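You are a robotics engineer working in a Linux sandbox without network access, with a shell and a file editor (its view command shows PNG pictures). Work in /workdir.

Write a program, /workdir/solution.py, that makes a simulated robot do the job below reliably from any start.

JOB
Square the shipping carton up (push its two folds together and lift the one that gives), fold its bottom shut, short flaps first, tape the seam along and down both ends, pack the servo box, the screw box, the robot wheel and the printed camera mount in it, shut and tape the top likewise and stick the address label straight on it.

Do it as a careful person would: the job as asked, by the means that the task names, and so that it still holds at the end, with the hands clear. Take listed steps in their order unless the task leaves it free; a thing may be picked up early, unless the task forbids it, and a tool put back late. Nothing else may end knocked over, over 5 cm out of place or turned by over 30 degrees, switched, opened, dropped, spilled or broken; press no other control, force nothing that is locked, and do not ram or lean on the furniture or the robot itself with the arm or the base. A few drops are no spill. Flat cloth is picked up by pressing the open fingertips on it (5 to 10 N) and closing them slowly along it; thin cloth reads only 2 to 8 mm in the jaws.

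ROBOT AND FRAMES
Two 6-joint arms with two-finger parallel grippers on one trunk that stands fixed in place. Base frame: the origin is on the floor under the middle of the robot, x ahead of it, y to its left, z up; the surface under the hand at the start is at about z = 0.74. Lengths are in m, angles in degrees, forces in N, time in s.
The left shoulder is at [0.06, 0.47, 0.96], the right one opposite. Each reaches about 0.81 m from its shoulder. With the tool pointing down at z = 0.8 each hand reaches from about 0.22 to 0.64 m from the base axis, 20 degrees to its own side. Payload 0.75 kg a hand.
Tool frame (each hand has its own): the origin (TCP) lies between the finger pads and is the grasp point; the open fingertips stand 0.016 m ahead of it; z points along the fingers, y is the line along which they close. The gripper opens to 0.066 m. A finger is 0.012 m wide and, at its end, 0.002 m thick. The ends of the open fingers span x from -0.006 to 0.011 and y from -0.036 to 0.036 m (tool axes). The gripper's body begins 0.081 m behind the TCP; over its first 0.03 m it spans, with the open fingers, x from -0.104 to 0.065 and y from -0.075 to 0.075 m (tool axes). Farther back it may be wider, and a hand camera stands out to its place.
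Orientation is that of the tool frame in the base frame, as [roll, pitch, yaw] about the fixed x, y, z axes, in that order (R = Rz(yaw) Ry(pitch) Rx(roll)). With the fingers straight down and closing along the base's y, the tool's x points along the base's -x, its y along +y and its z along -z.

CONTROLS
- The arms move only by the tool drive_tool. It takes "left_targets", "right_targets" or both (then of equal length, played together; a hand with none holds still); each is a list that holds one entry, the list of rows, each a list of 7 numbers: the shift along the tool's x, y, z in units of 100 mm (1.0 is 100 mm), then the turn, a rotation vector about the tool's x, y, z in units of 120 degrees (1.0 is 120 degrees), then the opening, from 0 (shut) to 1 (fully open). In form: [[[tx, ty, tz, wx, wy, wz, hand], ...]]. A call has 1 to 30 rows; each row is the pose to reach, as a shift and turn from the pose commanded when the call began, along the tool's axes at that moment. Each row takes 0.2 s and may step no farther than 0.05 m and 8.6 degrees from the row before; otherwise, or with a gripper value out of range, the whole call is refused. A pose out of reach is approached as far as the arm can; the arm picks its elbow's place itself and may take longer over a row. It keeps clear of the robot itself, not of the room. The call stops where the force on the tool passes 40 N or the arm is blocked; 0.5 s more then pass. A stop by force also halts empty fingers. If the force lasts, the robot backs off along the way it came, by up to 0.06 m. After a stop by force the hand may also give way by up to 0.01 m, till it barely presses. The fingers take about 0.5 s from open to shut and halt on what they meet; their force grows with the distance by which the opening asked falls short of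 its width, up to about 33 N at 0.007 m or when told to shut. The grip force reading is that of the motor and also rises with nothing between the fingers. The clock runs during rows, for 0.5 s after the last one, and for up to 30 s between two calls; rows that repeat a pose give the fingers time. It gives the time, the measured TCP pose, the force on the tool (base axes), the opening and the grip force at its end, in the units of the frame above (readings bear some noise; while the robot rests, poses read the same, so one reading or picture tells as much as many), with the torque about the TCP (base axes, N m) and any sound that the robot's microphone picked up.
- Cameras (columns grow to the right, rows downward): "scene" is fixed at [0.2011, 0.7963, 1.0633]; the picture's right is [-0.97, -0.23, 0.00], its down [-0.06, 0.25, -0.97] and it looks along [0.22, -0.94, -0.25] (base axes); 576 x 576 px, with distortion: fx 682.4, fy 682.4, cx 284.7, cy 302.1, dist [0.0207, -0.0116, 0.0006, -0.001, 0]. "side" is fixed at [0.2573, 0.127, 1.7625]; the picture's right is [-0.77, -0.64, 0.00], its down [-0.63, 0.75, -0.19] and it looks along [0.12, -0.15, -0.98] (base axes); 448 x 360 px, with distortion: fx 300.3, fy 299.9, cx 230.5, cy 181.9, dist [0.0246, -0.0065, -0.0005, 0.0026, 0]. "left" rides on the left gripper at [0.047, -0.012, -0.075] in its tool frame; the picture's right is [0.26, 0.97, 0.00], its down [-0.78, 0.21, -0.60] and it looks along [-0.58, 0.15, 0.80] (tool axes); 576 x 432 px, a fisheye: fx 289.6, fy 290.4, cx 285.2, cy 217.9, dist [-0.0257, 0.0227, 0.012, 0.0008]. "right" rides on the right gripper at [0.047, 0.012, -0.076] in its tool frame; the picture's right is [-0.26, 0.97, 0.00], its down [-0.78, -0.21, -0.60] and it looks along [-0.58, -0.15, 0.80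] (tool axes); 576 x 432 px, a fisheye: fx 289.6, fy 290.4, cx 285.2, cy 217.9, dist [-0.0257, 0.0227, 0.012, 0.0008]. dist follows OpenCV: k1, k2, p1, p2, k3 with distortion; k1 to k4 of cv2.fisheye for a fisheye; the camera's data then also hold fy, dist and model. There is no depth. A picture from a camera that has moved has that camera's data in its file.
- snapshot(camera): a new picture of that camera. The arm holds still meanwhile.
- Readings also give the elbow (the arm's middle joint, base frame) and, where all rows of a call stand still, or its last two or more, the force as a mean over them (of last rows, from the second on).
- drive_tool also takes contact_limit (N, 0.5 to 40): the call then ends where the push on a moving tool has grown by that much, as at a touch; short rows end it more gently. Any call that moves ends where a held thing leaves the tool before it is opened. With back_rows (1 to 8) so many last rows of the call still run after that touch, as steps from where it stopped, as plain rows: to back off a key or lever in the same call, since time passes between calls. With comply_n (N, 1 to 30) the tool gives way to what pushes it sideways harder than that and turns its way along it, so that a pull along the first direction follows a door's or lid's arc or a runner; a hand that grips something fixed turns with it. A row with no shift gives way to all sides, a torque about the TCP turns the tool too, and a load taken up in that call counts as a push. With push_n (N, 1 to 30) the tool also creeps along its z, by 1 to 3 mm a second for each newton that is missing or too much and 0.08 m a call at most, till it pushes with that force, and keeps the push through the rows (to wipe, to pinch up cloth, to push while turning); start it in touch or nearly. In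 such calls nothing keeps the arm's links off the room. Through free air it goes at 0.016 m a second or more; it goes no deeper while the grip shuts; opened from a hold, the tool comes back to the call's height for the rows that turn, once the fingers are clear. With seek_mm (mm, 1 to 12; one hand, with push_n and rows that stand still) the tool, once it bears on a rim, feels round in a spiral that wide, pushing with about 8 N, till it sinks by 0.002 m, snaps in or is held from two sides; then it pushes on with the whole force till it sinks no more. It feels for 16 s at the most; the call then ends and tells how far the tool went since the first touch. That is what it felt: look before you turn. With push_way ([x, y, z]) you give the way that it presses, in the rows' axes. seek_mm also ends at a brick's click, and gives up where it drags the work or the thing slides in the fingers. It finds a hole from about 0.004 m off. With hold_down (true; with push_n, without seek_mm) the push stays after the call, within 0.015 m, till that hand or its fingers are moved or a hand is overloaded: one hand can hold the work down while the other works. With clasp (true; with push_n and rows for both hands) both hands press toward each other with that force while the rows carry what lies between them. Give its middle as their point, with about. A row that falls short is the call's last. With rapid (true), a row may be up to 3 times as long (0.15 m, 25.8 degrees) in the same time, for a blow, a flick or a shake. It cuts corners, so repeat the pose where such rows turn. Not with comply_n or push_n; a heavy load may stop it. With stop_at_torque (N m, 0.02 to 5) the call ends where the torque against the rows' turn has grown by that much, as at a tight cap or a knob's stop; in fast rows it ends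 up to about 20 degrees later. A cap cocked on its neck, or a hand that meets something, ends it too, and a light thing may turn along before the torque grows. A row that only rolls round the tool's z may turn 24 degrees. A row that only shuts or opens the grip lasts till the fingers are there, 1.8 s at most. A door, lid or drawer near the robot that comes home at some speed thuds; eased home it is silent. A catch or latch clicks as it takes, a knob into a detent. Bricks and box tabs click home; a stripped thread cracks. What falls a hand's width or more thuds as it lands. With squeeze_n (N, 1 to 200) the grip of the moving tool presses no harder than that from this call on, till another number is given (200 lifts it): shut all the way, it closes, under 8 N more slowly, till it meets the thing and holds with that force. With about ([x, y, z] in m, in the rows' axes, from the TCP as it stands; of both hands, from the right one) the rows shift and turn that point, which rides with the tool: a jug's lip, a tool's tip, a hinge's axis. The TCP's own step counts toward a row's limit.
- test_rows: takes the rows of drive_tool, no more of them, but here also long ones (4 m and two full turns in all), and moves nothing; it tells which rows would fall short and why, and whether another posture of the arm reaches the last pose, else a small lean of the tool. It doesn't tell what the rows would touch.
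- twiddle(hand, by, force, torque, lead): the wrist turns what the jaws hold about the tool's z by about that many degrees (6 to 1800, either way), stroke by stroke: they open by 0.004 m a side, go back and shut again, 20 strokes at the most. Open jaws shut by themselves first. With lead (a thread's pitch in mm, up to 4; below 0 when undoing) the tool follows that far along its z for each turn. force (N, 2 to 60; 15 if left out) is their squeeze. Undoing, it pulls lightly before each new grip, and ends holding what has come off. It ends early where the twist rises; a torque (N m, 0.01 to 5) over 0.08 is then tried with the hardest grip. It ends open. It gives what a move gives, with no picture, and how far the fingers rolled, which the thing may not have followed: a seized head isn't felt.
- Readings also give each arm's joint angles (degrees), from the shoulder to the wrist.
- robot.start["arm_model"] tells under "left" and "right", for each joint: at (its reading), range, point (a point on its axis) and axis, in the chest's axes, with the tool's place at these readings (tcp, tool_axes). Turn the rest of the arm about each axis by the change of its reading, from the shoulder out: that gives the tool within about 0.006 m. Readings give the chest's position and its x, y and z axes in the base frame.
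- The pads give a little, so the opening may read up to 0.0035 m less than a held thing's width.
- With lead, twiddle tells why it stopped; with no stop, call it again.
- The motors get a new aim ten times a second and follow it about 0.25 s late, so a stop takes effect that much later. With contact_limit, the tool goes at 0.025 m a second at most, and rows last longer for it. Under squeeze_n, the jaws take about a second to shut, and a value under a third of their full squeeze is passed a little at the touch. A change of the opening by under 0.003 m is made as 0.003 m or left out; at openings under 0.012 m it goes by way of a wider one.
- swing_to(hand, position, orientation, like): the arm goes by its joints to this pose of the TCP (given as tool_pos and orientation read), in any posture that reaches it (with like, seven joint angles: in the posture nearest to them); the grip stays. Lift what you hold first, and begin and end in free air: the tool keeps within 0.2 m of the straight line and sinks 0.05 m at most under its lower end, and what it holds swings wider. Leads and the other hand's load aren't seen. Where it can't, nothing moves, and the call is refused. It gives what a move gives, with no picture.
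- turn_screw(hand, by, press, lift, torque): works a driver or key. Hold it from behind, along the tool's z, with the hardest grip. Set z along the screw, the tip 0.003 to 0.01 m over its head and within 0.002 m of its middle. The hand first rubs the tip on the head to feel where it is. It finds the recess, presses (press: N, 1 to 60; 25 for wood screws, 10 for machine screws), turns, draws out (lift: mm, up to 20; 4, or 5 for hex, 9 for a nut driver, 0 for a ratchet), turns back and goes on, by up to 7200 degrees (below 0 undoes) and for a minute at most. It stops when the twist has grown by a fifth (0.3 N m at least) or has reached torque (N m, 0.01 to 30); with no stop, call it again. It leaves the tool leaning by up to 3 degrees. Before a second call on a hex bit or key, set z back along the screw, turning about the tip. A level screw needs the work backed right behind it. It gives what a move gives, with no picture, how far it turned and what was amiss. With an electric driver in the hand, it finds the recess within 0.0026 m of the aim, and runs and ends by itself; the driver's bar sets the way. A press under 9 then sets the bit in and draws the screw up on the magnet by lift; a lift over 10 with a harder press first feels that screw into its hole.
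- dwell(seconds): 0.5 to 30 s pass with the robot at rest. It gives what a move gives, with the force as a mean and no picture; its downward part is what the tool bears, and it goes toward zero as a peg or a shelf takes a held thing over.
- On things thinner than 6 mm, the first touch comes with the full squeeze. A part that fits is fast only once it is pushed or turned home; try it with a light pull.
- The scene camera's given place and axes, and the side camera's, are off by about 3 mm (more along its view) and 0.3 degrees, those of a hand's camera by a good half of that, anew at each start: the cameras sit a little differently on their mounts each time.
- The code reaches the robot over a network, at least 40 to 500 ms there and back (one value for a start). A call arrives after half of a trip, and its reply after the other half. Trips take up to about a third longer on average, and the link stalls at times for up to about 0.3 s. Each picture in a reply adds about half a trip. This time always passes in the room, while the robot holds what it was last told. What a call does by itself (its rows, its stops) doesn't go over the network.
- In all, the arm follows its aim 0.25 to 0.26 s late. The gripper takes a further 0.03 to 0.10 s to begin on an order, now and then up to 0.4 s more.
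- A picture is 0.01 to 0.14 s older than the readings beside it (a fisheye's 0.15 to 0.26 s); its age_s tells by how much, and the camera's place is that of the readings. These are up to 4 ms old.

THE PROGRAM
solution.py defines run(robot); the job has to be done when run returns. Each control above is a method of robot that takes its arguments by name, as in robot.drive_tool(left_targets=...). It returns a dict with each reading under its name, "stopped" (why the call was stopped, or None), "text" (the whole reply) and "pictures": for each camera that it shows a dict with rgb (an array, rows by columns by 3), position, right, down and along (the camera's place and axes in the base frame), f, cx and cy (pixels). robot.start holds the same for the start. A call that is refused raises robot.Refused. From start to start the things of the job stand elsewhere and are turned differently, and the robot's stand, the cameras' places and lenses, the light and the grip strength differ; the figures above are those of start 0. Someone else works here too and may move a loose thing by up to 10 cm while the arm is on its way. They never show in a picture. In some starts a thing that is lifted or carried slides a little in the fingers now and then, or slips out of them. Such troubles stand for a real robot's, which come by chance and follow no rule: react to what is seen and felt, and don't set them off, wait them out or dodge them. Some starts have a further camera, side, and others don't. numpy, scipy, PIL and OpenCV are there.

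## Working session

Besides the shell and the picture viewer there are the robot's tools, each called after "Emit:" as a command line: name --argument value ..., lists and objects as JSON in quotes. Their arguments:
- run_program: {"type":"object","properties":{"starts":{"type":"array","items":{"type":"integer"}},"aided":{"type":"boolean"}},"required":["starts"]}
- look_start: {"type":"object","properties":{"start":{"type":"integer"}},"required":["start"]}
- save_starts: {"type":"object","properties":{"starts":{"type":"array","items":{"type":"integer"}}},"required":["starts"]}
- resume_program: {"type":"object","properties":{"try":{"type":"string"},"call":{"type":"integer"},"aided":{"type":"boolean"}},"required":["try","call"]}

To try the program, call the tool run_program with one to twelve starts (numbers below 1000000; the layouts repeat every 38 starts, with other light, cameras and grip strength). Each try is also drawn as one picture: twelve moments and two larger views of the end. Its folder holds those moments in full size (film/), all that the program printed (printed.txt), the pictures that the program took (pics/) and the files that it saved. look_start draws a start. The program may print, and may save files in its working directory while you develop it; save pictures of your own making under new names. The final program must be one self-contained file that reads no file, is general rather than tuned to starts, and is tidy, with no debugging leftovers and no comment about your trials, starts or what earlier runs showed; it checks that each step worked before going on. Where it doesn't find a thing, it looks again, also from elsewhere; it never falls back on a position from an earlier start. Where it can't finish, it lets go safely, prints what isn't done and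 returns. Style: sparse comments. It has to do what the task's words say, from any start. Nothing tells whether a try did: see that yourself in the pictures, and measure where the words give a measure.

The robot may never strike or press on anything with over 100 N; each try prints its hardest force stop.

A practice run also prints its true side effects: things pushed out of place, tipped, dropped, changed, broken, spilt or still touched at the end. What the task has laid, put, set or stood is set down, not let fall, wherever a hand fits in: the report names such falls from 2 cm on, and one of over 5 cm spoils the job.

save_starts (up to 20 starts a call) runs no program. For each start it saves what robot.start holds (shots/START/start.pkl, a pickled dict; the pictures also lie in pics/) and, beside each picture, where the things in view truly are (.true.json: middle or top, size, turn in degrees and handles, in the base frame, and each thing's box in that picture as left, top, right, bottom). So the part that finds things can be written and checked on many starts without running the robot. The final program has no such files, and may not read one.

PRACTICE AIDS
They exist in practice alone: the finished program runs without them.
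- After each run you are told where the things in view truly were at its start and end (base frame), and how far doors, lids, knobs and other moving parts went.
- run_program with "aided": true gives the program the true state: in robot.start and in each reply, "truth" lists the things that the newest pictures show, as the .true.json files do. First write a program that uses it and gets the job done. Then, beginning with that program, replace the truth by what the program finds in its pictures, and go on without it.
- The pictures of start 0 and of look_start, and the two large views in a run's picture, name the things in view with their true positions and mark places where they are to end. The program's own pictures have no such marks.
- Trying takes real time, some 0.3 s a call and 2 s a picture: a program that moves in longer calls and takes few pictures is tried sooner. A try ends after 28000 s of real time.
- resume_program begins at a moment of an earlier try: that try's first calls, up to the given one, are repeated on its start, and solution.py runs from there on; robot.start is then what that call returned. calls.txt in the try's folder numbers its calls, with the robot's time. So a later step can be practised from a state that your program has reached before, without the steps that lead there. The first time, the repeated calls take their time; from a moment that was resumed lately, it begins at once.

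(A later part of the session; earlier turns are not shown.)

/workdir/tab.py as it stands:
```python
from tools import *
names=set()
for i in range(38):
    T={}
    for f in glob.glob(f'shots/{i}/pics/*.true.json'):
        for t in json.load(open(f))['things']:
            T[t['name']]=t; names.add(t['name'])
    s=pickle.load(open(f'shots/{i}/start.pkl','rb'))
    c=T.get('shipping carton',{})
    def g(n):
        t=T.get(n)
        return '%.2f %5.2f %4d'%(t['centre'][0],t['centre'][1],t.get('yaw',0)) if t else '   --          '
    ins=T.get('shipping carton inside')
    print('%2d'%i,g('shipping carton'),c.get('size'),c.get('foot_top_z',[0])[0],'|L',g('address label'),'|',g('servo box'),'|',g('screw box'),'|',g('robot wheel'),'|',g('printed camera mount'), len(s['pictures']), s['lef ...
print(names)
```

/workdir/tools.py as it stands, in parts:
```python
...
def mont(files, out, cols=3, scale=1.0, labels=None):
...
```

View /workdir/v/a.png

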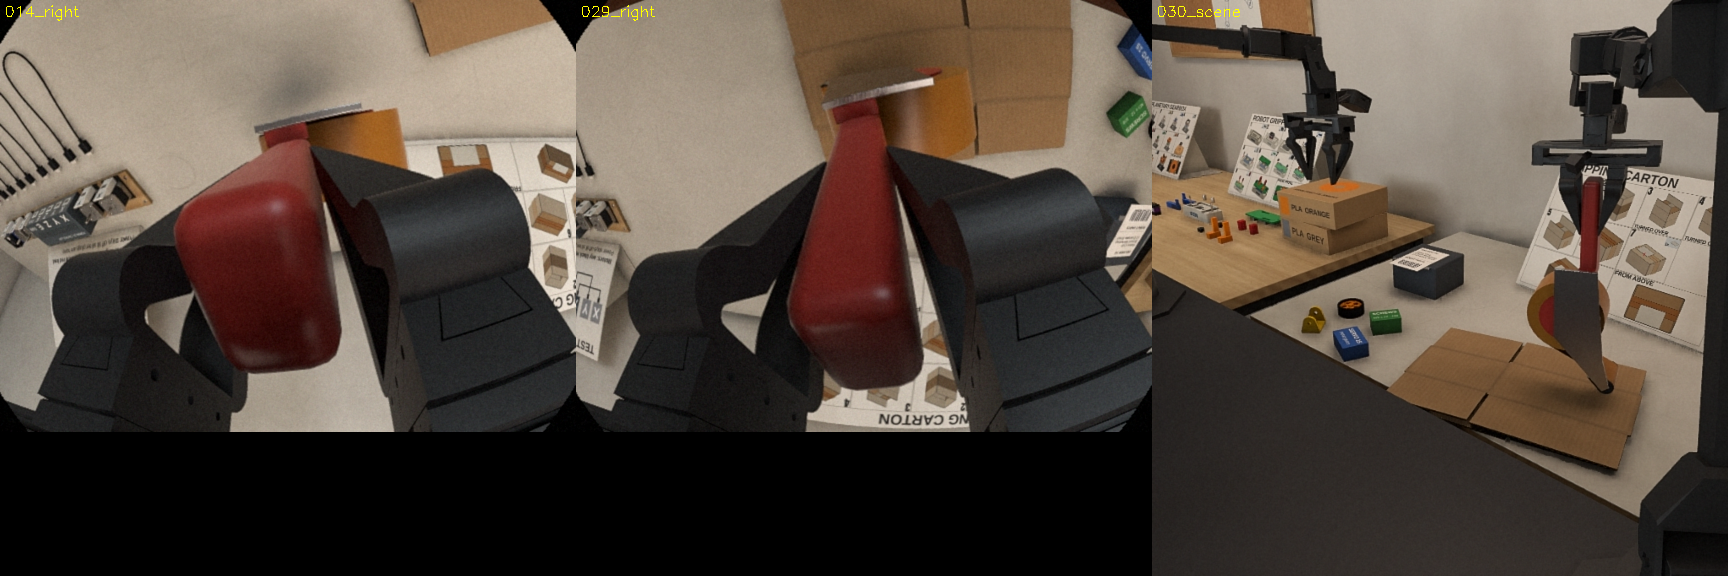

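```bash
cd /workdir; ls; ls runs; cat mk.sh; nproc; free -g
```

```text
__pycache__
exp
mk.sh
pics
runs
shots
solution.py
src
start0
tab.py
tools.py
v
003_start1
005_start1
006_start1
007_start1
008_start1
009_start1
010_start1
011_start1
#!/bin/bash
# mk.sh file... : builds solution.py from src parts
cd /workdir; cat "$@" > solution.py; python3 -m py_compile solution.py
2
               total        used        free      shared  buff/cache   available
Mem:               3           0           3           0           0           3
Swap:              0           0           0
```

```bash
cd /workdir; cat src/kin.py src/bot.py src/cam.py src/dbg.py exp/util.py exp/e7.py tools.py
```

```text
import math
import time

import cv2
import numpy as np
from scipy.optimize import least_squares
from scipy.spatial.transform import Rotation as Rot

X, Y, Z = np.eye(3)
SIDE = {'left': 1.0, 'right': -1.0}
UPPER, FORE, HAND = 0.30594, 0.3, 0.2
Q_LOW = np.array([-175, -104, 2, -175, -105, -175.0])
Q_HIGH = np.array([175, 70, 178, 175, 126, 175.0])
MIRROR = np.diag([1.0, -1.0, 1.0])


def vec(*a):
    return np.array(a, float)


def unit(v):
    v = np.asarray(v, float)
    return v / np.linalg.norm(v)


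def turn(axis, deg):
    return Rot.from_rotvec(unit(axis) * math.radians(deg)).as_matrix()


def heading(deg):
    return vec(math.cos(math.radians(deg)), math.sin(math.radians(deg)), 0)


def bearing(v):
    return math.degrees(math.atan2(v[1], v[0]))


def wrap(deg, period=360):
    return (deg + period / 2) % period - period / 2


def angle_between(Ra, Rb):
    return math.degrees(math.acos(np.clip((np.trace(Ra.T @ Rb) - 1) / 2, -1, 1)))


def frame(z, x=None, y=None):
    z = unit(z)
    if x is not None:
        x = unit(x - z * (z @ x))
        return np.column_stack([x, np.cross(z, x), z])
    y = unit(y - z * (z @ y))
    return np.column_stack([np.cross(y, z), y, z])


def shoulder(hand):
    return vec(0.06, 0.47 * SIDE[hand], 0.96)


def _rx(a):
    c, s = math.cos(a), math.sin(a)
    return np.array([[1, 0, 0], [0, c, -s], [0, s, c]])


def _ry(a):
    c, s = math.cos(a), math.sin(a)
    return np.array([[c, 0, s], [0, 1, 0], [-s, 0, c]])


def _rz(a):
    c, s = math.cos(a), math.sin(a)
    return np.array([[c, -s, 0], [s, c, 0], [0, 0, 1]])


FLANGE = _ry(math.pi / 2)
CRANK = math.atan2(0.06, 0.3)


def forward(hand, q):
    """TCP, tool axes, elbow and wrist for six joint angles."""
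    a = np.radians(q)
    R = _rz(a[0])
    elbow = R @ _ry(a[1] + CRANK) @ vec(0, 0, UPPER)
    R = R @ _ry(a[1] + a[2] - math.pi / 2)
    wrist = elbow + R[:, 0] * FORE
    R = R @ _rx(a[3]) @ _ry(a[4]) @ _rx(a[5]) @ FLANGE
    tcp = wrist + R[:, 2] * HAND
    if hand == 'left':
        tcp, elbow, wrist, R = MIRROR @ tcp, MIRROR @ elbow, MIRROR @ wrist, MIRROR @ R @ MIRROR
    s = shoulder(hand)
    return tcp + s, R, elbow + s, wrist + s


def inverse(hand, p, R):
    """Both elbow-up wrist postures for a pose, not checked against the limits."""
    p = p - shoulder(hand)
    if hand == 'left':
        p, R = MIRROR @ p, MIRROR @ R @ MIRROR
    w = p - R[:, 2] * HAND
    r, d = math.hypot(w[0], w[1]), np.linalg.norm(w)
    if not 0.05 < d < UPPER + FORE - 1e-4:
        return []
    bend = math.acos((d * d - UPPER ** 2 - FORE ** 2) / (2 * UPPER * FORE))
    lean = math.atan2(r, w[2]) - math.atan2(FORE * math.sin(bend), UPPER + FORE * math.cos(bend))
    q = [math.atan2(w[1], w[0]), lean - CRANK, bend + CRANK]
    W = (_rz(q[0]) @ _ry(q[1] + q[2] - math.pi / 2)).T @ R @ FLANGE.T
    b = math.acos(np.clip(W[0, 0], -1, 1))
    a, c = math.atan2(W[1, 0], -W[2, 0]), math.atan2(W[0, 1], W[0, 2])
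    return [np.degrees(q + [a, b, c]),
            np.degrees(q + [wrap(a + math.pi, 2 * math.pi), -b, wrap(c + math.pi, 2 * math.pi)])]


def margin(q):
    m = np.minimum(q - Q_LOW, Q_HIGH - q)
    m[2] = min(m[2], q[2] - 14)
    return m.min()


def follow(hand, q, p, R):
    """The posture for a pose that continues from q."""
    best = None
    for s in inverse(hand, p, R):
        s = q + wrap(s - q)
        if best is None or np.abs(s - q).sum() < np.abs(best - q).sum():
            best = s
    return best


class Failed(Exception):
    pass


def between(a, b, t):
    """Pose (p, R, opening) part of the way from a to b."""
    step = Rot.from_matrix(a[1].T @ b[1]).as_rotvec()
    return a[0] + (b[0] - a[0]) * t, a[1] @ Rot.from_rotvec(step * t).as_matrix(), a[2] + (b[2] - a[2]) * t


class Arms:
    """Keeps the commanded poses and turns base-frame waypoints into rows."""

    def __init__(self, robot):
        self.robot = robot
        self.last = dict(robot.start)
        self.cmd = {h: self.pose(h) + (min(1.0, self.gap(h) / 0.066),) for h in SIDE}

    def take(self, reply):
        self.last.update({k: v for k, v in reply.items() if k != 'pictures'})
        return reply

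    def pose(self, hand):
        R = Rot.from_euler('xyz', self.last[hand + '_orientation'], degrees=True).as_matrix()
        return np.array(self.last[hand + '_tool_pos'], float), R

    def gap(self, hand):
        return self.last[hand + '_finger_gap']

    def joints(self, hand):
        return np.delete(np.array(self.last[hand + '_joint angles'], float), 2)

    def force(self, hand):
        return np.array(self.last[hand + '_ft_force'], float)

    def full(self, hand, way):
        out, now = [], self.cmd[hand]
        for w in way:
            w = tuple(w) + (None,) * (3 - len(w))
            now = tuple(old if new is None else new for old, new in zip(now, w))
            out.append(now)
        return out

    def move(self, step=0.04, spin=8.0, **kw):
        ways = {h: self.full(h, kw.pop(h)) for h in SIDE if h in kw}
        rows = {h: [] for h in ways}
        prev = {h: self.cmd[h] for h in ways}
        for k in range(max(len(w) for w in ways.values())):
            goal = {h: w[min(k, len(w) - 1)] for h, w in ways.items()}
            n = max(max(np.linalg.norm(goal[h][0] - prev[h][0]) / step,
                        angle_between(goal[h][1], prev[h][1]) / spin) for h in ways)
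            n = max(1, math.ceil(n - 1e-6))
            for h in ways:
                rows[h] += [between(prev[h], goal[h], (i + 1) / n) for i in range(n)]
            prev = goal
        total = len(next(iter(rows.values())))
        calls = math.ceil(total / 30)
        size = math.ceil(total / calls)
        for i in range(0, total, size):
            reply = self.drive({h: r[i:i + size] for h, r in rows.items()}, **kw)
            if reply['stopped']:
                break
        return reply

    def drive(self, rows, **kw):
        args = {}
        for h, poses in rows.items():
            p0, R0, _ = self.cmd[h]
            args[h + '_targets'] = [[
                [*map(float, R0.T @ (p - p0) * 10),
                 *map(float, np.degrees(Rot.from_matrix(R0.T @ R).as_rotvec()) / 120), float(np.clip(g, 0, 1))]
                for p, R, g in poses]]
        reply = self.take(self.robot.drive_tool(**args, **kw))
        for h, poses in rows.items():
            self.cmd[h] = poses[-1]
            if reply['stopped'] or h + ' hand out of reach' in reply['text']:
                self.cmd[h] = self.pose(h) + (poses[-1][2],)
        return reply

    def swing(self, hand, p, R, like=None):
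        args = dict(hand=hand, position=[float(v) for v in p],
                    orientation=[float(v) for v in Rot.from_matrix(R).as_euler('xyz', degrees=True)])
        if like is not None:
            args['like'] = [float(v) for v in np.insert(like, 2, 0)]
        reply = self.take(self.robot.swing_to(**args))
        self.cmd[hand] = (np.array(p, float), R, self.cmd[hand][2])
        return reply

    def grip(self, hand, opening, **kw):
        return self.move(**{hand: [(None, None, opening)] * 2}, **kw)

    def look(self, camera):
        return self.take(self.robot.snapshot(camera=camera))['pictures'][camera]


class View:
    """A picture with its camera."""

    def __init__(self, pic):
        self.rgb = np.asarray(pic['rgb'])
        self.eye = np.array(pic['position'], float)
        axes = np.column_stack([pic['right'], pic['down'], pic['along']])
        self.axes = Rot.from_matrix(axes).as_matrix()
        self.f = vec(pic['f'], pic.get('fy', pic['f']))
        self.c = vec(pic['cx'], pic['cy'])
        self.fisheye = pic.get('model') == 'fisheye'
        self.k = np.zeros(5)
        dist = np.ravel(pic.get('dist', ()))
        self.k[:len(dist)] = dist

    def project(self, points):
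        q = (np.asarray(points, float) - self.eye) @ self.axes
        k = self.k
        if self.fisheye:
            r = np.hypot(q[..., 0], q[..., 1]) + 1e-12
            t = np.minimum(np.arctan2(r, q[..., 2]), 1.45)
            t2 = t * t
            return q[..., :2] * (t * (1 + t2 * (k[0] + t2 * (k[1] + t2 * (k[2] + t2 * k[3])))) / r)[..., None] * self.f + self.c
        depth = np.maximum(q[..., 2], 1e-3)
        x, y = np.clip(q[..., 0] / depth, -1.5, 1.5), np.clip(q[..., 1] / depth, -1.5, 1.5)
        r2 = x * x + y * y
        g = 1 + r2 * (k[0] + r2 * (k[1] + r2 * k[4]))
        return np.stack([x * g + 2 * k[2] * x * y + k[3] * (r2 + 2 * x * x),
                         y * g + k[2] * (r2 + 2 * y * y) + 2 * k[3] * x * y], -1) * self.f + self.c

    def rays(self, pixels):
        d = (np.asarray(pixels, float) - self.c) / self.f
        k = self.k
        if self.fisheye:
            r = np.linalg.norm(d, axis=-1) + 1e-12
            t = r.copy()
            for _ in range(8):
                t2 = t * t
                t = t - (t * (1 + t2 * (k[0] + t2 * (k[1] + t2 * (k[2] + t2 * k[3])))) - r) / (
                    1 + t2 * (3 * k[0] + t2 * (5 * k[1] + t2 * (7 * k[2] + t2 * 9 * k[3]))))
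            q = np.concatenate([d * (np.sin(t) / r)[..., None], np.cos(t)[..., None]], -1)
        else:
            K = np.eye(3)
            u = cv2.undistortPoints(d.reshape(-1, 1, 2), K, k).reshape(d.shape)
            q = np.concatenate([u, np.ones(u.shape[:-1] + (1,))], -1)
            q /= np.linalg.norm(q, axis=-1, keepdims=True)
        return q @ self.axes.T

    def on_plane(self, pixels, point, normal=Z):
        d = self.rays(pixels)
        return self.eye + d * (((point - self.eye) @ normal) / (d @ normal))[..., None]

    def sample(self, points, image=None):
        px = self.project(points).astype(np.float32)
        return cv2.remap(self.rgb if image is None else image, px[..., 0], px[..., 1], cv2.INTER_LINEAR)


np.set_printoptions(precision=4, suppress=True, linewidth=200)
DOWN = frame(-Z, x=-X)


def truth(A, cams=()):
    for c in cams:
        A.look(c)
    return {t['name'].replace('shipping carton ', ''): t for t in A.last.get('truth', [])}


def extra(reply):
    keep = []
    for l in reply['text'].split('\n'):
        if not l.startswith(('left_', 'right_', 'chest', 'time_s')) and 'joints allow' not in l:
            keep.append(l)
    return keep


def show(A, tag='', reply=None, hands=('left', 'right')):
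    s = '[%s] t=%.1f' % (tag, A.last['time_s'])
    for h in hands:
        p, R = A.pose(h)
        s += '\n   %s p=%s lag=%s dR=%.1f F=%s gap=%.4f q=%s' % (h[0], p, ((A.cmd[h][0] - p) * 1000).round(1), angle_between(R, A.cmd[h][1]), A.force(h), A.gap(h), A.joints(h))
    if reply is not None and extra(reply):
        s += '\n   ' + ' | '.join(extra(reply))
    print(s)


def carton_state(A, cams=()):
    T = truth(A, cams)
    c = T.get('shipping carton')
    s = 'carton %s yaw %s tilt %s ' % (c['centre'], c.get('yaw'), c.get('tilt')) if c else ''
    s += ' '.join('%s=%.0f' % (''.join(w[0] for w in k.split()), t['now']) for k, t in sorted(T.items()) if 'now' in t)
    print('   ', s)
    return T


import json as _json, os as _os, glob as _glob
_plain_take, _plain_init = Arms.take, Arms.__init__
_LOG = []


def _log_state(A):
    with open('cmds.jsonl', 'a') as f:
        f.write(_json.dumps({'t': A.last['time_s'], 'cmd': {h: [c[0].tolist(), c[1].tolist(), c[2]] for h, c in A.cmd.items()}}) + '\n')


def _wrap(name):
    plain = getattr(Arms, name)

    def f(self, *a, **k):
        r = plain(self, *a, **k)
        _log_state(self)
        return r
    setattr(Arms, name, f)


_wrap('drive'); _wrap('swing')


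def resume_cmd(A, name):
    best = None
    for l in open('/workdir/runs/%s/cmds.jsonl' % name):
        j = _json.loads(l)
        if j['t'] <= A.last['time_s'] + 0.05:
            best = j
    A.cmd = {h: (np.array(c[0]), np.array(c[1]), c[2]) for h, c in best['cmd'].items()}
    _log_state(A)


def goto(A, h, p, R, quiet=True):
    sols = [q for q in inverse(h, p, R) if margin(q) > 0]
    if not sols:
        print('no ik', p, inverse(h, p, R)); return False
    q = min(sols, key=lambda q: np.abs(q - A.joints(h)).sum())
    try:
        r = A.swing(h, p, R, q)
        if not quiet or extra(r): show(A, 'swing', r, [h])
    except A.robot.Refused as e:
        print('refused', e); return False
    return True


def settle(A, n=1, **goals):
    for _ in range(n):
        r = A.move(**{h: [(A.cmd[h][0] + p - A.pose(h)[0], R @ A.pose(h)[1].T @ A.cmd[h][1])] for h, (p, R) in goals.items()})
    return r


def slant(d, elev):
    return unit(d) * math.cos(math.radians(elev)) - Z * math.sin(math.radians(elev))


def touch_down(A, h, p, R, top=0.02, stepz=0.003, maxd=0.03):
    """lower till the tool stops following; returns commanded z offset at touch"""
    A.move(**{h: [(p + top * Z, R)]})
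    z = A.pose(h)[0][2]
    d = top
    while d > top - maxd - 0.01:
        d -= stepz
        A.move(**{h: [(p + d * Z, R)]})
        lag = A.cmd[h][0][2] - A.pose(h)[0][2]
        if lag < -0.001:
            break
    return A.pose(h)[0][2]


ROLLER = vec(0.141, -0.05, 0)


def gunR(d, phi):
    a = -(d * math.cos(math.radians(phi)) + Z * math.sin(math.radians(phi))); c = np.cross(Z, d)
    return np.column_stack([a, np.cross(c, a), c])


def gun_state(A, Tp, TR, tag=''):
    g = truth(A).get('red tape gun')
    p, R = A.pose('right')
    G = R @ TR.T; o = p - G @ Tp
    lag = (A.cmd['right'][0] + A.cmd['right'][1] @ TR.T @ (ROLLER - Tp)) - (o + G @ ROLLER)
    s = '%s t=%.0f roller %s lag %s F %s gap %.4f' % (tag, A.last['time_s'], (o + G @ ROLLER).round(3), (lag * 1000).round(0), A.force('right'), A.gap('right'))
    if g:
        s += ' true-est centre %s handle %s' % (((np.array(g['centre']) - o) * 1000).round(0), ((np.array(g['handles'][0]) - o - G @ vec(-0.094, -0.018, 0)) * 1000).round(0))
    print(s, [e for e in extra(A.last) if 'stops so far' not in e])


def gun_in_tool(A):
    g = truth(A).get('red tape gun')
    if not g:
        return None
    p, R = A.pose('right')
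    c = R.T @ (np.array(g['centre']) - p); h = R.T @ (np.array(g['handles'][0]) - p)
    ang = math.degrees(math.atan2(c[0] - h[0], c[2] - h[2]))
    roll = math.degrees(math.asin((c[1] - h[1]) / np.linalg.norm(c - h))) - 10.85
    return 'h %s pitch %.1f roll %.1f' % ((h * 1000).round(0), ang, roll)


def run(robot):
    A = Arms(robot)
    goto(A, 'right', vec(0.45, -0.42, 0.92), DOWN)
    T = truth(A, ['right'])
    g = np.array(T['red tape gun']['centre']); G = turn(Z, T['red tape gun']['yaw'])
    TR = frame(slant(X, 75), x=-X); Tp = vec(-0.085, -0.018, 0.0)
    p, R = g + G @ Tp, G @ TR
    A.move(right=[(p + 0.07 * Z, R, 0.7)])
    A.move(right=[(p + 0.003 * Z, R)], step=0.02)
    A.grip('right', 0); print(gun_in_tool(A))
    a = G[:, 0]
    for th in (15, 30, 45, 60, 75):
        t = math.radians(th)
        A.move(right=[(p + 0.23 * ((1 - math.cos(t)) * a * 0.5 + math.sin(t) * Z) + 0.01 * Z, R)], step=0.02); print(th, gun_in_tool(A), A.gap('right'))
    p1 = A.cmd['right'][0] + 0.05 * Z
    A.move(right=[(p1, R)]); print(gun_in_tool(A)); A.look('right')
    for el in (65, 55):
        A.move(right=[(p1, G @ frame(slant(X, el), x=-X))]); print('el', el, gun_in_tool(A))
    A.move(right=[(p1, G @ DOWN)]); print('down', gun_in_tool(A))
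    for sq in (20, 12, 8):
        A.grip('right', 0, squeeze_n=sq); A.take(robot.dwell(seconds=1)); print('sq', sq, gun_in_tool(A), A.gap('right'), A.last['right_gripper_force'])
    A.grip('right', 0, squeeze_n=200); print(gun_in_tool(A), A.last['right_gripper_force'])
    A.move(right=[(vec(0.42, -0.2, 1.04), turn(Z, 13) @ DOWN)], step=0.03); print(gun_in_tool(A)); show(A, '', None, ['right'])
    A.look('right'); A.look('scene')
import cv2, numpy as np, json, pickle, glob, os
def mont(files, out, cols=3, scale=1.0, labels=None):
    ims=[cv2.imread(f) if isinstance(f,str) else f for f in files]
    ims=[cv2.resize(i,None,fx=scale,fy=scale,interpolation=cv2.INTER_CUBIC if scale>1 else cv2.INTER_AREA) if scale!=1 else i.copy() for i in ims]
    h=max(i.shape[0] for i in ims); w=max(i.shape[1] for i in ims)
    rows=(len(ims)+cols-1)//cols
    M=np.zeros((rows*h,cols*w,3),np.uint8)
    for k,i in enumerate(ims):
        if labels: cv2.putText(i,str(labels[k]),(4,16),cv2.FONT_HERSHEY_SIMPLEX,0.5,(0,255,255),1)
        M[(k//cols)*h:(k//cols)*h+i.shape[0],(k%cols)*w:(k%cols)*w+i.shape[1]]=i
    cv2.imwrite(out,M)
exec(open('/workdir/src/kin.py').read()); exec(open('/workdir/src/cam.py').read())
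np.set_printoptions(precision=4, suppress=True, linewidth=200)
def load(f):
    j=json.load(open(f[:-4]+'.json')); j['rgb']=cv2.imread(f)[...,::-1].copy(); return View(j)
def topdown(v,c,z,half,res=0.0005,yaw=0,grid=0.02):
    # image up = heading(yaw), left = +90
    n=int(half/res); a=np.arange(-n,n)*res
    u=heading(yaw); w=heading(yaw+90)
    P=np.array([c[0],c[1],z])-a[:,None,None]*u-a[None,:,None]*w
    im=v.sample(P)[...,::-1].copy()
    if grid:
        for k in range(-int(half/grid),int(half/grid)+1):
            for l in range(-int(half/grid),int(half/grid)+1):
                cv2.circle(im,(int(n+k*grid/res),int(n+l*grid/res)),2 if k*l==0 else 1,(255,255,0),-1)
    return im
def last(pat=''):
    return sorted(glob.glob('/workdir/runs/*'+pat),key=lambda d:(int(os.path.basename(d).split('_')[0]),d))[-1]
def pics(d=None,cams=('',),out='v/a.png',cols=4,scale=0.7,skip0=True,sel=None,crop=None):
    d=d or last()
    f=[x for x in sorted(glob.glob(d+'/pics/*.png')) if any(c in os.path.basename(x) for c in cams) and not(skip0 and os.path.basename(x).startswith('000'))]
    if sel is not None: f=f[sel] if isinstance(sel,slice) else [f[i] for i in sel]
    ims=[cv2.imread(x) for x in f]
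    if crop: ims=[i[crop[1]:crop[3],crop[0]:crop[2]] for i in ims]
    mont(ims,out,cols,scale,[os.path.basename(x)[:-4] for x in f]); print(d,len(f))
```

View /workdir/start0/pics/000_scene.png

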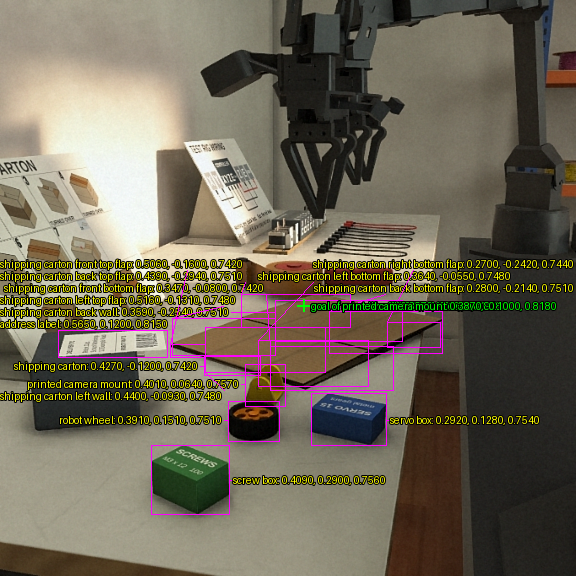

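```bash
cd /workdir; ls runs/011_start1 runs/011_start1/pics runs/011_start1/film; cat runs/011_start1/printed.txt; tail -5 runs/011_start1/calls.txt; python3 tab.py | head -50
```

```text
runs/011_start1:
calls.txt
cmds.jsonl
film
film.png
pics
printed.txt
solution.py

runs/011_start1/film:
00_0s.png
01_6s.png
02_6s.png
03_11s.png
04_17s.png
05_17s.png
06_23s.png
07_23s.png
08_29s.png
09_29s.png
10_29s.png
11_29s.png

runs/011_start1/pics:
000_left.json
000_left.png
000_right.json
000_right.png
000_scene.json
000_scene.png
000_side.json
000_side.png
002_right.json
002_right.png
014_right.json
014_right.png
029_right.json
029_right.png
030_scene.json
030_scene.png
h [7. 4. 0.] pitch -75.5 roll -0.9
15 h [ 4.  2. -0.] pitch -63.5 roll 4.0 0.0218
30 h [1. 2. 0.] pitch -48.8 roll 2.1 0.0219
45 h [-1.  0.  1.] pitch -34.8 roll 0.4 0.0218
60 h [-4.  0.  2.] pitch -18.8 roll -1.3 0.0217
75 h [-4.  0.  2.] pitch -18.8 roll -1.3 0.0217
h [-5.  0.  2.] pitch -18.5 roll -1.8
el 65 h [-5.  1.  2.] pitch -17.9 roll -1.4
el 55 h [-6.  3.  4.] pitch -4.9 roll -1.9
down h [-5. -0.  5.] pitch -4.5 roll -3.4
sq 20 h [-6. -0.  4.] pitch -3.9 roll -3.5 0.0218 17.4
sq 12 h [-6. -0.  4.] pitch -4.0 roll -3.8 0.0219 11.8
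sq 8 h [-6. -1.  4.] pitch -4.0 roll -3.1 0.0219 8.8
h [-5. -1.  4.] pitch -3.9 roll -3.1 28.5
h [-8. -1.  6.] pitch -4.5 roll -3.1
[] t=28.7
   r p=[ 0.4165 -0.2001  1.0307] lag=[3.5 0.1 9.3] dR=1.6 F=[-9.  -7.2 -8.5] gap=0.0217 q=[37.  18.7 70.2  0.2 92.6 23.8]
21 25.4 s dwell
22 26.5 s drive_tool
23 28.7 s drive_tool
24 28.9 s snapshot
25 29.0 s snapshot
 0 0.43 -0.12 -117 [0.21, 0.101, 0.004] 0.74 |L 0.56  0.12  -64 | 0.29  0.13  -13 | 0.41  0.29  156 | 0.39  0.15   16 | 0.40  0.06   89 4 [0.3255, 0.1376]
 1 0.39 -0.04  -77 [0.21, 0.101, 0.004] 0.74 |L 0.59  0.25  -87 | 0.32  0.18 -115 | 0.41  0.18  -37 | 0.42  0.29   68 | 0.33  0.30   37 4 [0.3862, 0.2984]
 2 0.47 -0.22 -112 [0.21, 0.101, 0.004] 0.74 |L 0.53  0.04  -96 | 0.32  0.04 -155 | 0.33  0.22  131 | 0.42  0.04  156 | 0.42  0.13  142 4 [0.347, 0.0552]
 3    --           None 0 |L 0.50  0.29  -86 | 0.30  0.06 -160 | 0.32  0.29  -98 | 0.37  0.18  -68 | 0.44  0.08   93 4 [0.2636, 0.1189]
 4 0.43  0.00  -92 [0.21, 0.101, 0.004] 0.74 |L 0.56  0.26 -121 | 0.34  0.17    2 | 0.38  0.35   37 | 0.44  0.26  -33 | 0.29  0.36 -155 4 [0.4447, 0.3613]
 5 0.35 -0.10  -63 [0.21, 0.101, 0.004] 0.74 |L 0.51  0.22 -106 | 0.30  0.08  -64 | 0.35  0.17   28 | 0.35  0.27  -15 | 0.50  0.01  105 4 [0.3674, 0.198]
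 6 0.46 -0.09  -97 [0.21, 0.101, 0.004] 0.74 |L 0.62  0.15  -77 | 0.33  0.13  110 | 0.42  0.09 -174 | 0.50  0.19   94 | 0.44  0.31   21 4 [0.3272, 0.1327]
 7 0.40 -0.15  -68 [0.21, 0.101, 0.004] 0.74 |L 0.56  0.13  -65 | 0.30  0.04  161 | 0.40  0.14  -20 | 0.41  0.03   21 | 0.56  0.01  -36 4 [0.3375, 0.1033]
 8 0.52 -0.25 -123 [0.21, 0.101, 0.004] 0.74 |L 0.59  0.03  -85 | 0.33 -0.12 -140 | 0.42  0.07 -179 | 0.44 -0.04 -170 | 0.47  0.16 -177 4 [0.345, 0.071]
 9 0.41 -0.14 -111 [0.21, 0.101, 0.004] 0.74 |L 0.56  0.13 -106 | 0.33  0.26 -133 | 0.31  0.12   95 | 0.44  0.05 -105 | 0.45  0.18  -19 4 [0.3144, 0.1616]
10 0.41 -0.23  -90 [0.21, 0.101, 0.004] 0.74 |L 0.54  0.00  -90 | 0.32  0.17   62 | 0.42  0.06  -65 | 0.29  0.07  -43 | 0.49  0.11 -165 4 [0.2829, 0.0537]
11 0.40 -0.09  -68 [0.21, 0.101, 0.004] 0.74 |L 0.58  0.10  -98 | 0.33  0.10  -75 | 0.51  0.15   91 | 0.50  0.28  -98 | 0.43  0.20 -119 4 [0.3669, 0.1995]
12 0.42 -0.16  -90 [0.21, 0.101, 0.004] 0.74 |L 0.57  0.05  -91 | 0.35  0.07  174 | 0.35 -0.01  -94 | 0.47  0.08  -90 | 0.56  0.15   26 4 [0.3333, 0.1164]
13    --           None 0 |L 0.59  0.05  -90 | 0.34  0.16  112 | 0.36 -0.12 -132 | 0.49  0.04  176 | 0.49  0.20   42 4 [0.3373, 0.1029]
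14 0.38 -0.06 -115 [0.21, 0.101, 0.004] 0.74 |L 0.50  0.21  -90 | 0.30  0.13   -3 | 0.38  0.19   91 | 0.34  0.30  148 | 0.42  0.35   35 4 [0.3204, 0.2685]
15 0.41 -0.12  -66 [0.21, 0.101, 0.004] 0.74 |L 0.58  0.15 -109 | 0.34  0.09  -45 | 0.43  0.18   -2 | 0.46  0.08 -142 | 0.55  0.28   28 4 [0.3297, 0.1268]
16 0.39 -0.17 -108 [0.21, 0.101, 0.004] 0.74 |L 0.56  0.12  -79 | 0.35  0.04  -29 | 0.28  0.28  -75 | 0.52 -0.03   78 | 0.39  0.21 -172 4 [0.3309, 0.1216]
17 0.40 -0.25  -68 [0.21, 0.101, 0.004] 0.74 |L 0.62  0.03 -106 | 0.46  0.08 -160 | 0.34  0.14    8 | 0.36  0.03  130 | 0.45  0.17   88 4 [0.3459, 0.0662]
18 0.44 -0.20 -106 [0.21, 0.101, 0.004] 0.74 |L 0.45  0.04  -94 | 0.29 -0.02 -115 | 0.32  0.24  -59 | 0.45  0.19  167 | 0.28  0.16  -17 4 [0.3316, 0.12]
19 0.38 -0.15  -71 [0.21, 0.101, 0.004] 0.74 |L 0.58  0.08  -73 | 0.35  0.28  -16 | 0.46  0.26   38 | 0.39  0.10 -160 | 0.30  0.06  -16 4 [0.2676, 0.1089]
20 0.42 -0.19  -77 [0.21, 0.101, 0.004] 0.74 |L 0.60  0.02  -78 | 0.46 -0.00   11 | 0.35  0.07   76 | 0.43  0.20   63 | 0.32  0.17   75 4 [0.2847, 0.0408]
21 0.46 -0.20  -91 [0.21, 0.101, 0.004] 0.74 |L 0.54  0.05  -90 | 0.36 -0.00  -91 | 0.40  0.21  101 | 0.38  0.10  -41 | 0.33  0.19  163 4 [0.336, 0.107]
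22 0.47 -0.17  -90 [0.21, 0.101, 0.004] 0.74 |L 0.59  0.05  -90 | 0.33 -0.02 -132 | 0.32  0.12  117 | 0.45  0.20  171 | 0.51  0.01 -125 4 [0.3355, 0.1075]
23 0.41 -0.06  -85 [0.21, 0.101, 0.004] 0.74 |L 0.60  0.20 -120 | 0.31  0.12  -74 | 0.32  0.37  169 | 0.47  0.16 -154 | 0.41  0.32 -152 4 [0.3131, 0.1645]
24    --           None 0 |L 0.45 -0.03  -76 | 0.33 -0.04   38 | 0.33  0.07  -88 | 0.44  0.12  111 | 0.37  0.19 -122 4 [0.2849, 0.0431]
25 0.42 -0.05  -69 [0.21, 0.101, 0.004] 0.74 |L 0.63  0.16 -100 | 0.37  0.15  -55 | 0.34  0.32   20 | 0.47  0.19  117 | 0.52  0.28  -62 4 [0.3109, 0.1685]
26    --           None 0 |L 0.64  0.10  -90 | 0.53  0.05  -53 | 0.55  0.25 -133 | 0.41  0.25  141 | 0.45  0.04  105 4 [0.3325, 0.1193]
27 0.40 -0.15 -106 [0.21, 0.101, 0.004] 0.74 |L 0.56  0.07  -73 | 0.31  0.08 -131 | 0.30  0.18  -77 | 0.45  0.09  -56 | 0.39  0.18  148 4 [0.2792, 0.0752]
28 0.49 -0.22  -81 [0.21, 0.101, 0.004] 0.74 |L 0.56  0.07  -63 | 0.35  0.21  108 | 0.47  0.23 -164 | 0.51 -0.06 -104 | 0.41 -0.01  -66 4 [0.342, 0.0835]
29    --           None 0 |L 0.59  0.09 -108 | 0.34  0.00  -65 | 0.34  0.17  -71 | 0.47  0.05  -75 | 0.53  0.23   23 4 [0.3376, 0.1019]
30 0.41 -0.23  -90 [0.21, 0.101, 0.004] 0.74 |L 0.54  0.00  -90 | 0.30  0.08 -162 | 0.34  0.17 -160 | 0.48  0.14 -137 | 0.40  0.02 -103 4 [0.3388, 0.0976]
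31 0.45 -0.12  -67 [0.21, 0.101, 0.004] 0.74 |L 0.57  0.13 -102 | 0.33  0.11   75 | 0.40  0.20  163 | 0.45  0.08  174 | 0.51  0.26   42 4 [0.3774, 0.1779]
32 0.35 -0.19  -81 [0.21, 0.101, 0.004] 0.74 |L 0.51  0.11 -107 | 0.38  0.27  132 | 0.40  0.17 -105 | 0.33 -0.02 -102 | 0.30  0.17 -136 4 [0.3365, 0.1058]
33 0.41 -0.17 -105 [0.21, 0.101, 0.004] 0.74 |L 0.56  0.16 -129 | 0.30  0.01   66 | 0.27  0.10  -92 | 0.43  0.03  -73 | 0.34  0.20  101 4 [0.3425, 0.0823]
34 0.45 -0.08  -82 [0.21, 0.101, 0.004] 0.74 |L 0.55  0.14 -110 | 0.52  0.27   38 | 0.32  0.12  132 | 0.45  0.12  175 | 0.41  0.20  147 4 [0.3239, 0.1396]
35 0.38 -0.15 -100 [0.21, 0.101, 0.004] 0.74 |L 0.59  0.08  -71 | 0.29  0.07   -8 | 0.28  0.29  -15 | 0.40  0.07  -34 | 0.44  0.24  135 4 [0.3262, 0.1348]
36 0.41 -0.23  -90 [0.21, 0.101, 0.004] 0.74 |L 0.54  0.00  -90 | 0.43  0.16  158 | 0.29  0.16 -179 | 0.58 -0.14  -29 | 0.39 -0.05 -104 4 [0.2875, 0.0192]
37 0.36 -0.12   -5 [0.21, 0.101, 0.004] 0.74 |L 0.55  0.12  -73 | 0.38  0.26  -72 | 0.45  0.08 -142 | 0.32  0.14  136 | 0.49  0.27  -96 4 [0.321, 0.1473]
{'label feeder', 'shipping carton back wall', 'address label', 'servo box', 'screw box', 'shipping carton', 'printed camera mount', 'shipping carton back bottom flap', 'red tape gun', 'shipping carton left wall', 'shipping carton right wall', 'shipping carton back top flap', 'shipping carton right bottom flap', 'shipping carton front bottom flap', 'shipping carton front top flap', 'shipping carton left bottom flap', 'robot wheel', 'shipping carton inside', 'shipping carton left top flap', 'leaflet'}
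```

```bash
cd /workdir; python3 -c "
from tools import *
mont(['runs/011_start1/pics/029_right.png','runs/011_start1/pics/030_scene.png','runs/011_start1/film/11_29s.png','runs/011_start1/pics/002_right.png'],'v/a.png',2,1.2)
"; cat shots/1/pics/000_side.true.json 2>/dev/null | head -c 6000; ls shots/1 shots/1/pics
```

```text
{"time_s": 0.0, "things": [{"name": "shipping carton", "centre": [0.392, -0.043, 0.742], "size": [0.21, 0.101, 0.004], "yaw": -77.0, "tilt": 0, "foot_top_z": [0.74, 0.743]}, {"name": "servo box", "centre": [0.318, 0.176, 0.754], "size": [0.068, 0.046, 0.028], "yaw": -115.0, "tilt": 0, "foot_top_z": [0.74, 0.768], "box": [179, 228, 206, 248]}, {"name": "shipping carton inside", "top": [0.349, -0.053, 0.818], "size": [0.198, 0.138], "yaw": -77.0}, {"name": "screw box", "centre": [0.414, 0.184, 0.756], "size": [0.056, 0.04, 0.032], "yaw": -37.0, "tilt": 0, "foot_top_z": [0.74, 0.772], "box": [170, 195, 192, 219]}, {"name": "robot wheel", "centre": [0.418, 0.288, 0.751], "size": [0.053, 0.053, 0.022], "yaw": 68.0, "tilt": 0, "foot_top_z": [0.74, 0.762], "box": [136, 207, 157, 226]}, {"name": "printed camera mount", "centre": [0.33, 0.297, 0.757], "size": [0.048, 0.036, 0.035], "yaw": 37.0, "tilt": 0, "foot_top_z": [0.74, 0.775], "box": [141, 236, 162, 256]}, {"name": "address label", "centre": [0.592, 0.253, 0.815], "size": [0.076, 0.114, 0.0], "yaw": -87.0, "tilt": 0, "foot_top_z": [0.814, 0.816], "box": [120, 129, 157, 174]}, {"name": "shipping carton left bottom flap", "centre": [0.303, -0.032, 0.748], "handles": [[0.279, -0.062, 0.749]], "moves": "turns", "axis": [0.22, -0.97, 0.03], "pivot": [0.34, -0.024, 0.748], "now": 0.0, "shut_open": [90.0, 0.0], "box": [235, 203, 291, 247]}, {"name": "shipping carton front bottom flap", "centre": [0.305,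 -0.062, 0.742], "handles": [[0.269, -0.036, 0.742]], "moves": "turns", "axis": [-0.22, 0.98, 0.0], "pivot": [0.343, -0.054, 0.742], "now": 0.0, "shut_open": [90.0, 0.0], "box": [248, 207, 293, 248]}, {"name": "shipping carton left wall", "centre": [0.385, -0.013, 0.748], "moves": "turns", "axis": [-0.98, -0.22, 0.0], "pivot": [0.402, -0.086, 0.749], "now": 2.0, "shut_open": [90.0, 0.0], "box": [219, 172, 271, 224]}, {"name": "shipping carton back bottom flap", "centre": [0.339, -0.208, 0.751], "handles": [[0.317, -0.248, 0.751]], "moves": "turns", "axis": [0.22, -0.98, 0.0], "pivot": [0.376, -0.2, 0.751], "now": 0.0, "shut_open": [90.0, 0.0], "box": [285, 193, 335, 222]}, {"name": "shipping carton back wall", "centre": [0.425, -0.189, 0.751], "moves": "turns", "axis": [-0.98, -0.22, 0.0], "pivot": [0.448, -0.291, 0.749], "now": 178.0, "shut_open": [90.0, 0.0], "box": [262, 138, 336, 192]}, {"name": "shipping carton right bottom flap", "centre": [0.349, -0.237, 0.744], "handles": [[0.315, -0.22, 0.744]], "moves": "turns", "axis": [-0.22, 0.97, -0.03], "pivot": [0.386, -0.229, 0.744], "now": -0.0, "shut_open": [90.0, 0.0]}, {"name": "shipping carton left top flap", "centre": [0.468, 0.005, 0.748], "handles": [[0.497, 0.012, 0.748]], "moves": "turns", "axis": [-0.22, 0.97, -0.03], "pivot": [0.431, -0.003, 0.748], "now": 0.0, "shut_open": [90.0, 0.0], "box": [207, 151, 262, 196]}, {"name": "shipping carton front top flap", "centre": [0.479, -0.023, 0.742], "handles": [[0.508, -0.016, 0.742]], "moves": "turns", "axis": [0.22, -0.98, 0.0], "pivot": [0.441, -0.031, 0.742], "now": 0.0, "shut_open": [90.0, 0.0], "box": [207, 150, 263, 194]}, {"name": "shipping carton back top flap", "centre": [0.512, -0.169, 0.751], "handles": [[0.541, -0.163, 0.751]], "moves": "turns", "axis":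 [-0.22, 0.98, 0.0], "pivot": [0.475, -0.178, 0.751], "now": 0.0, "shut_open": [90.0, 0.0], "box": [250, 118, 322, 170]}]}shots/1:
pics
start.pkl

shots/1/pics:
000_left.json
000_left.png
000_left.true.json
000_right.json
000_right.png
000_right.true.json
000_scene.json
000_scene.png
000_scene.true.json
000_side.json
000_side.png
000_side.true.json
```

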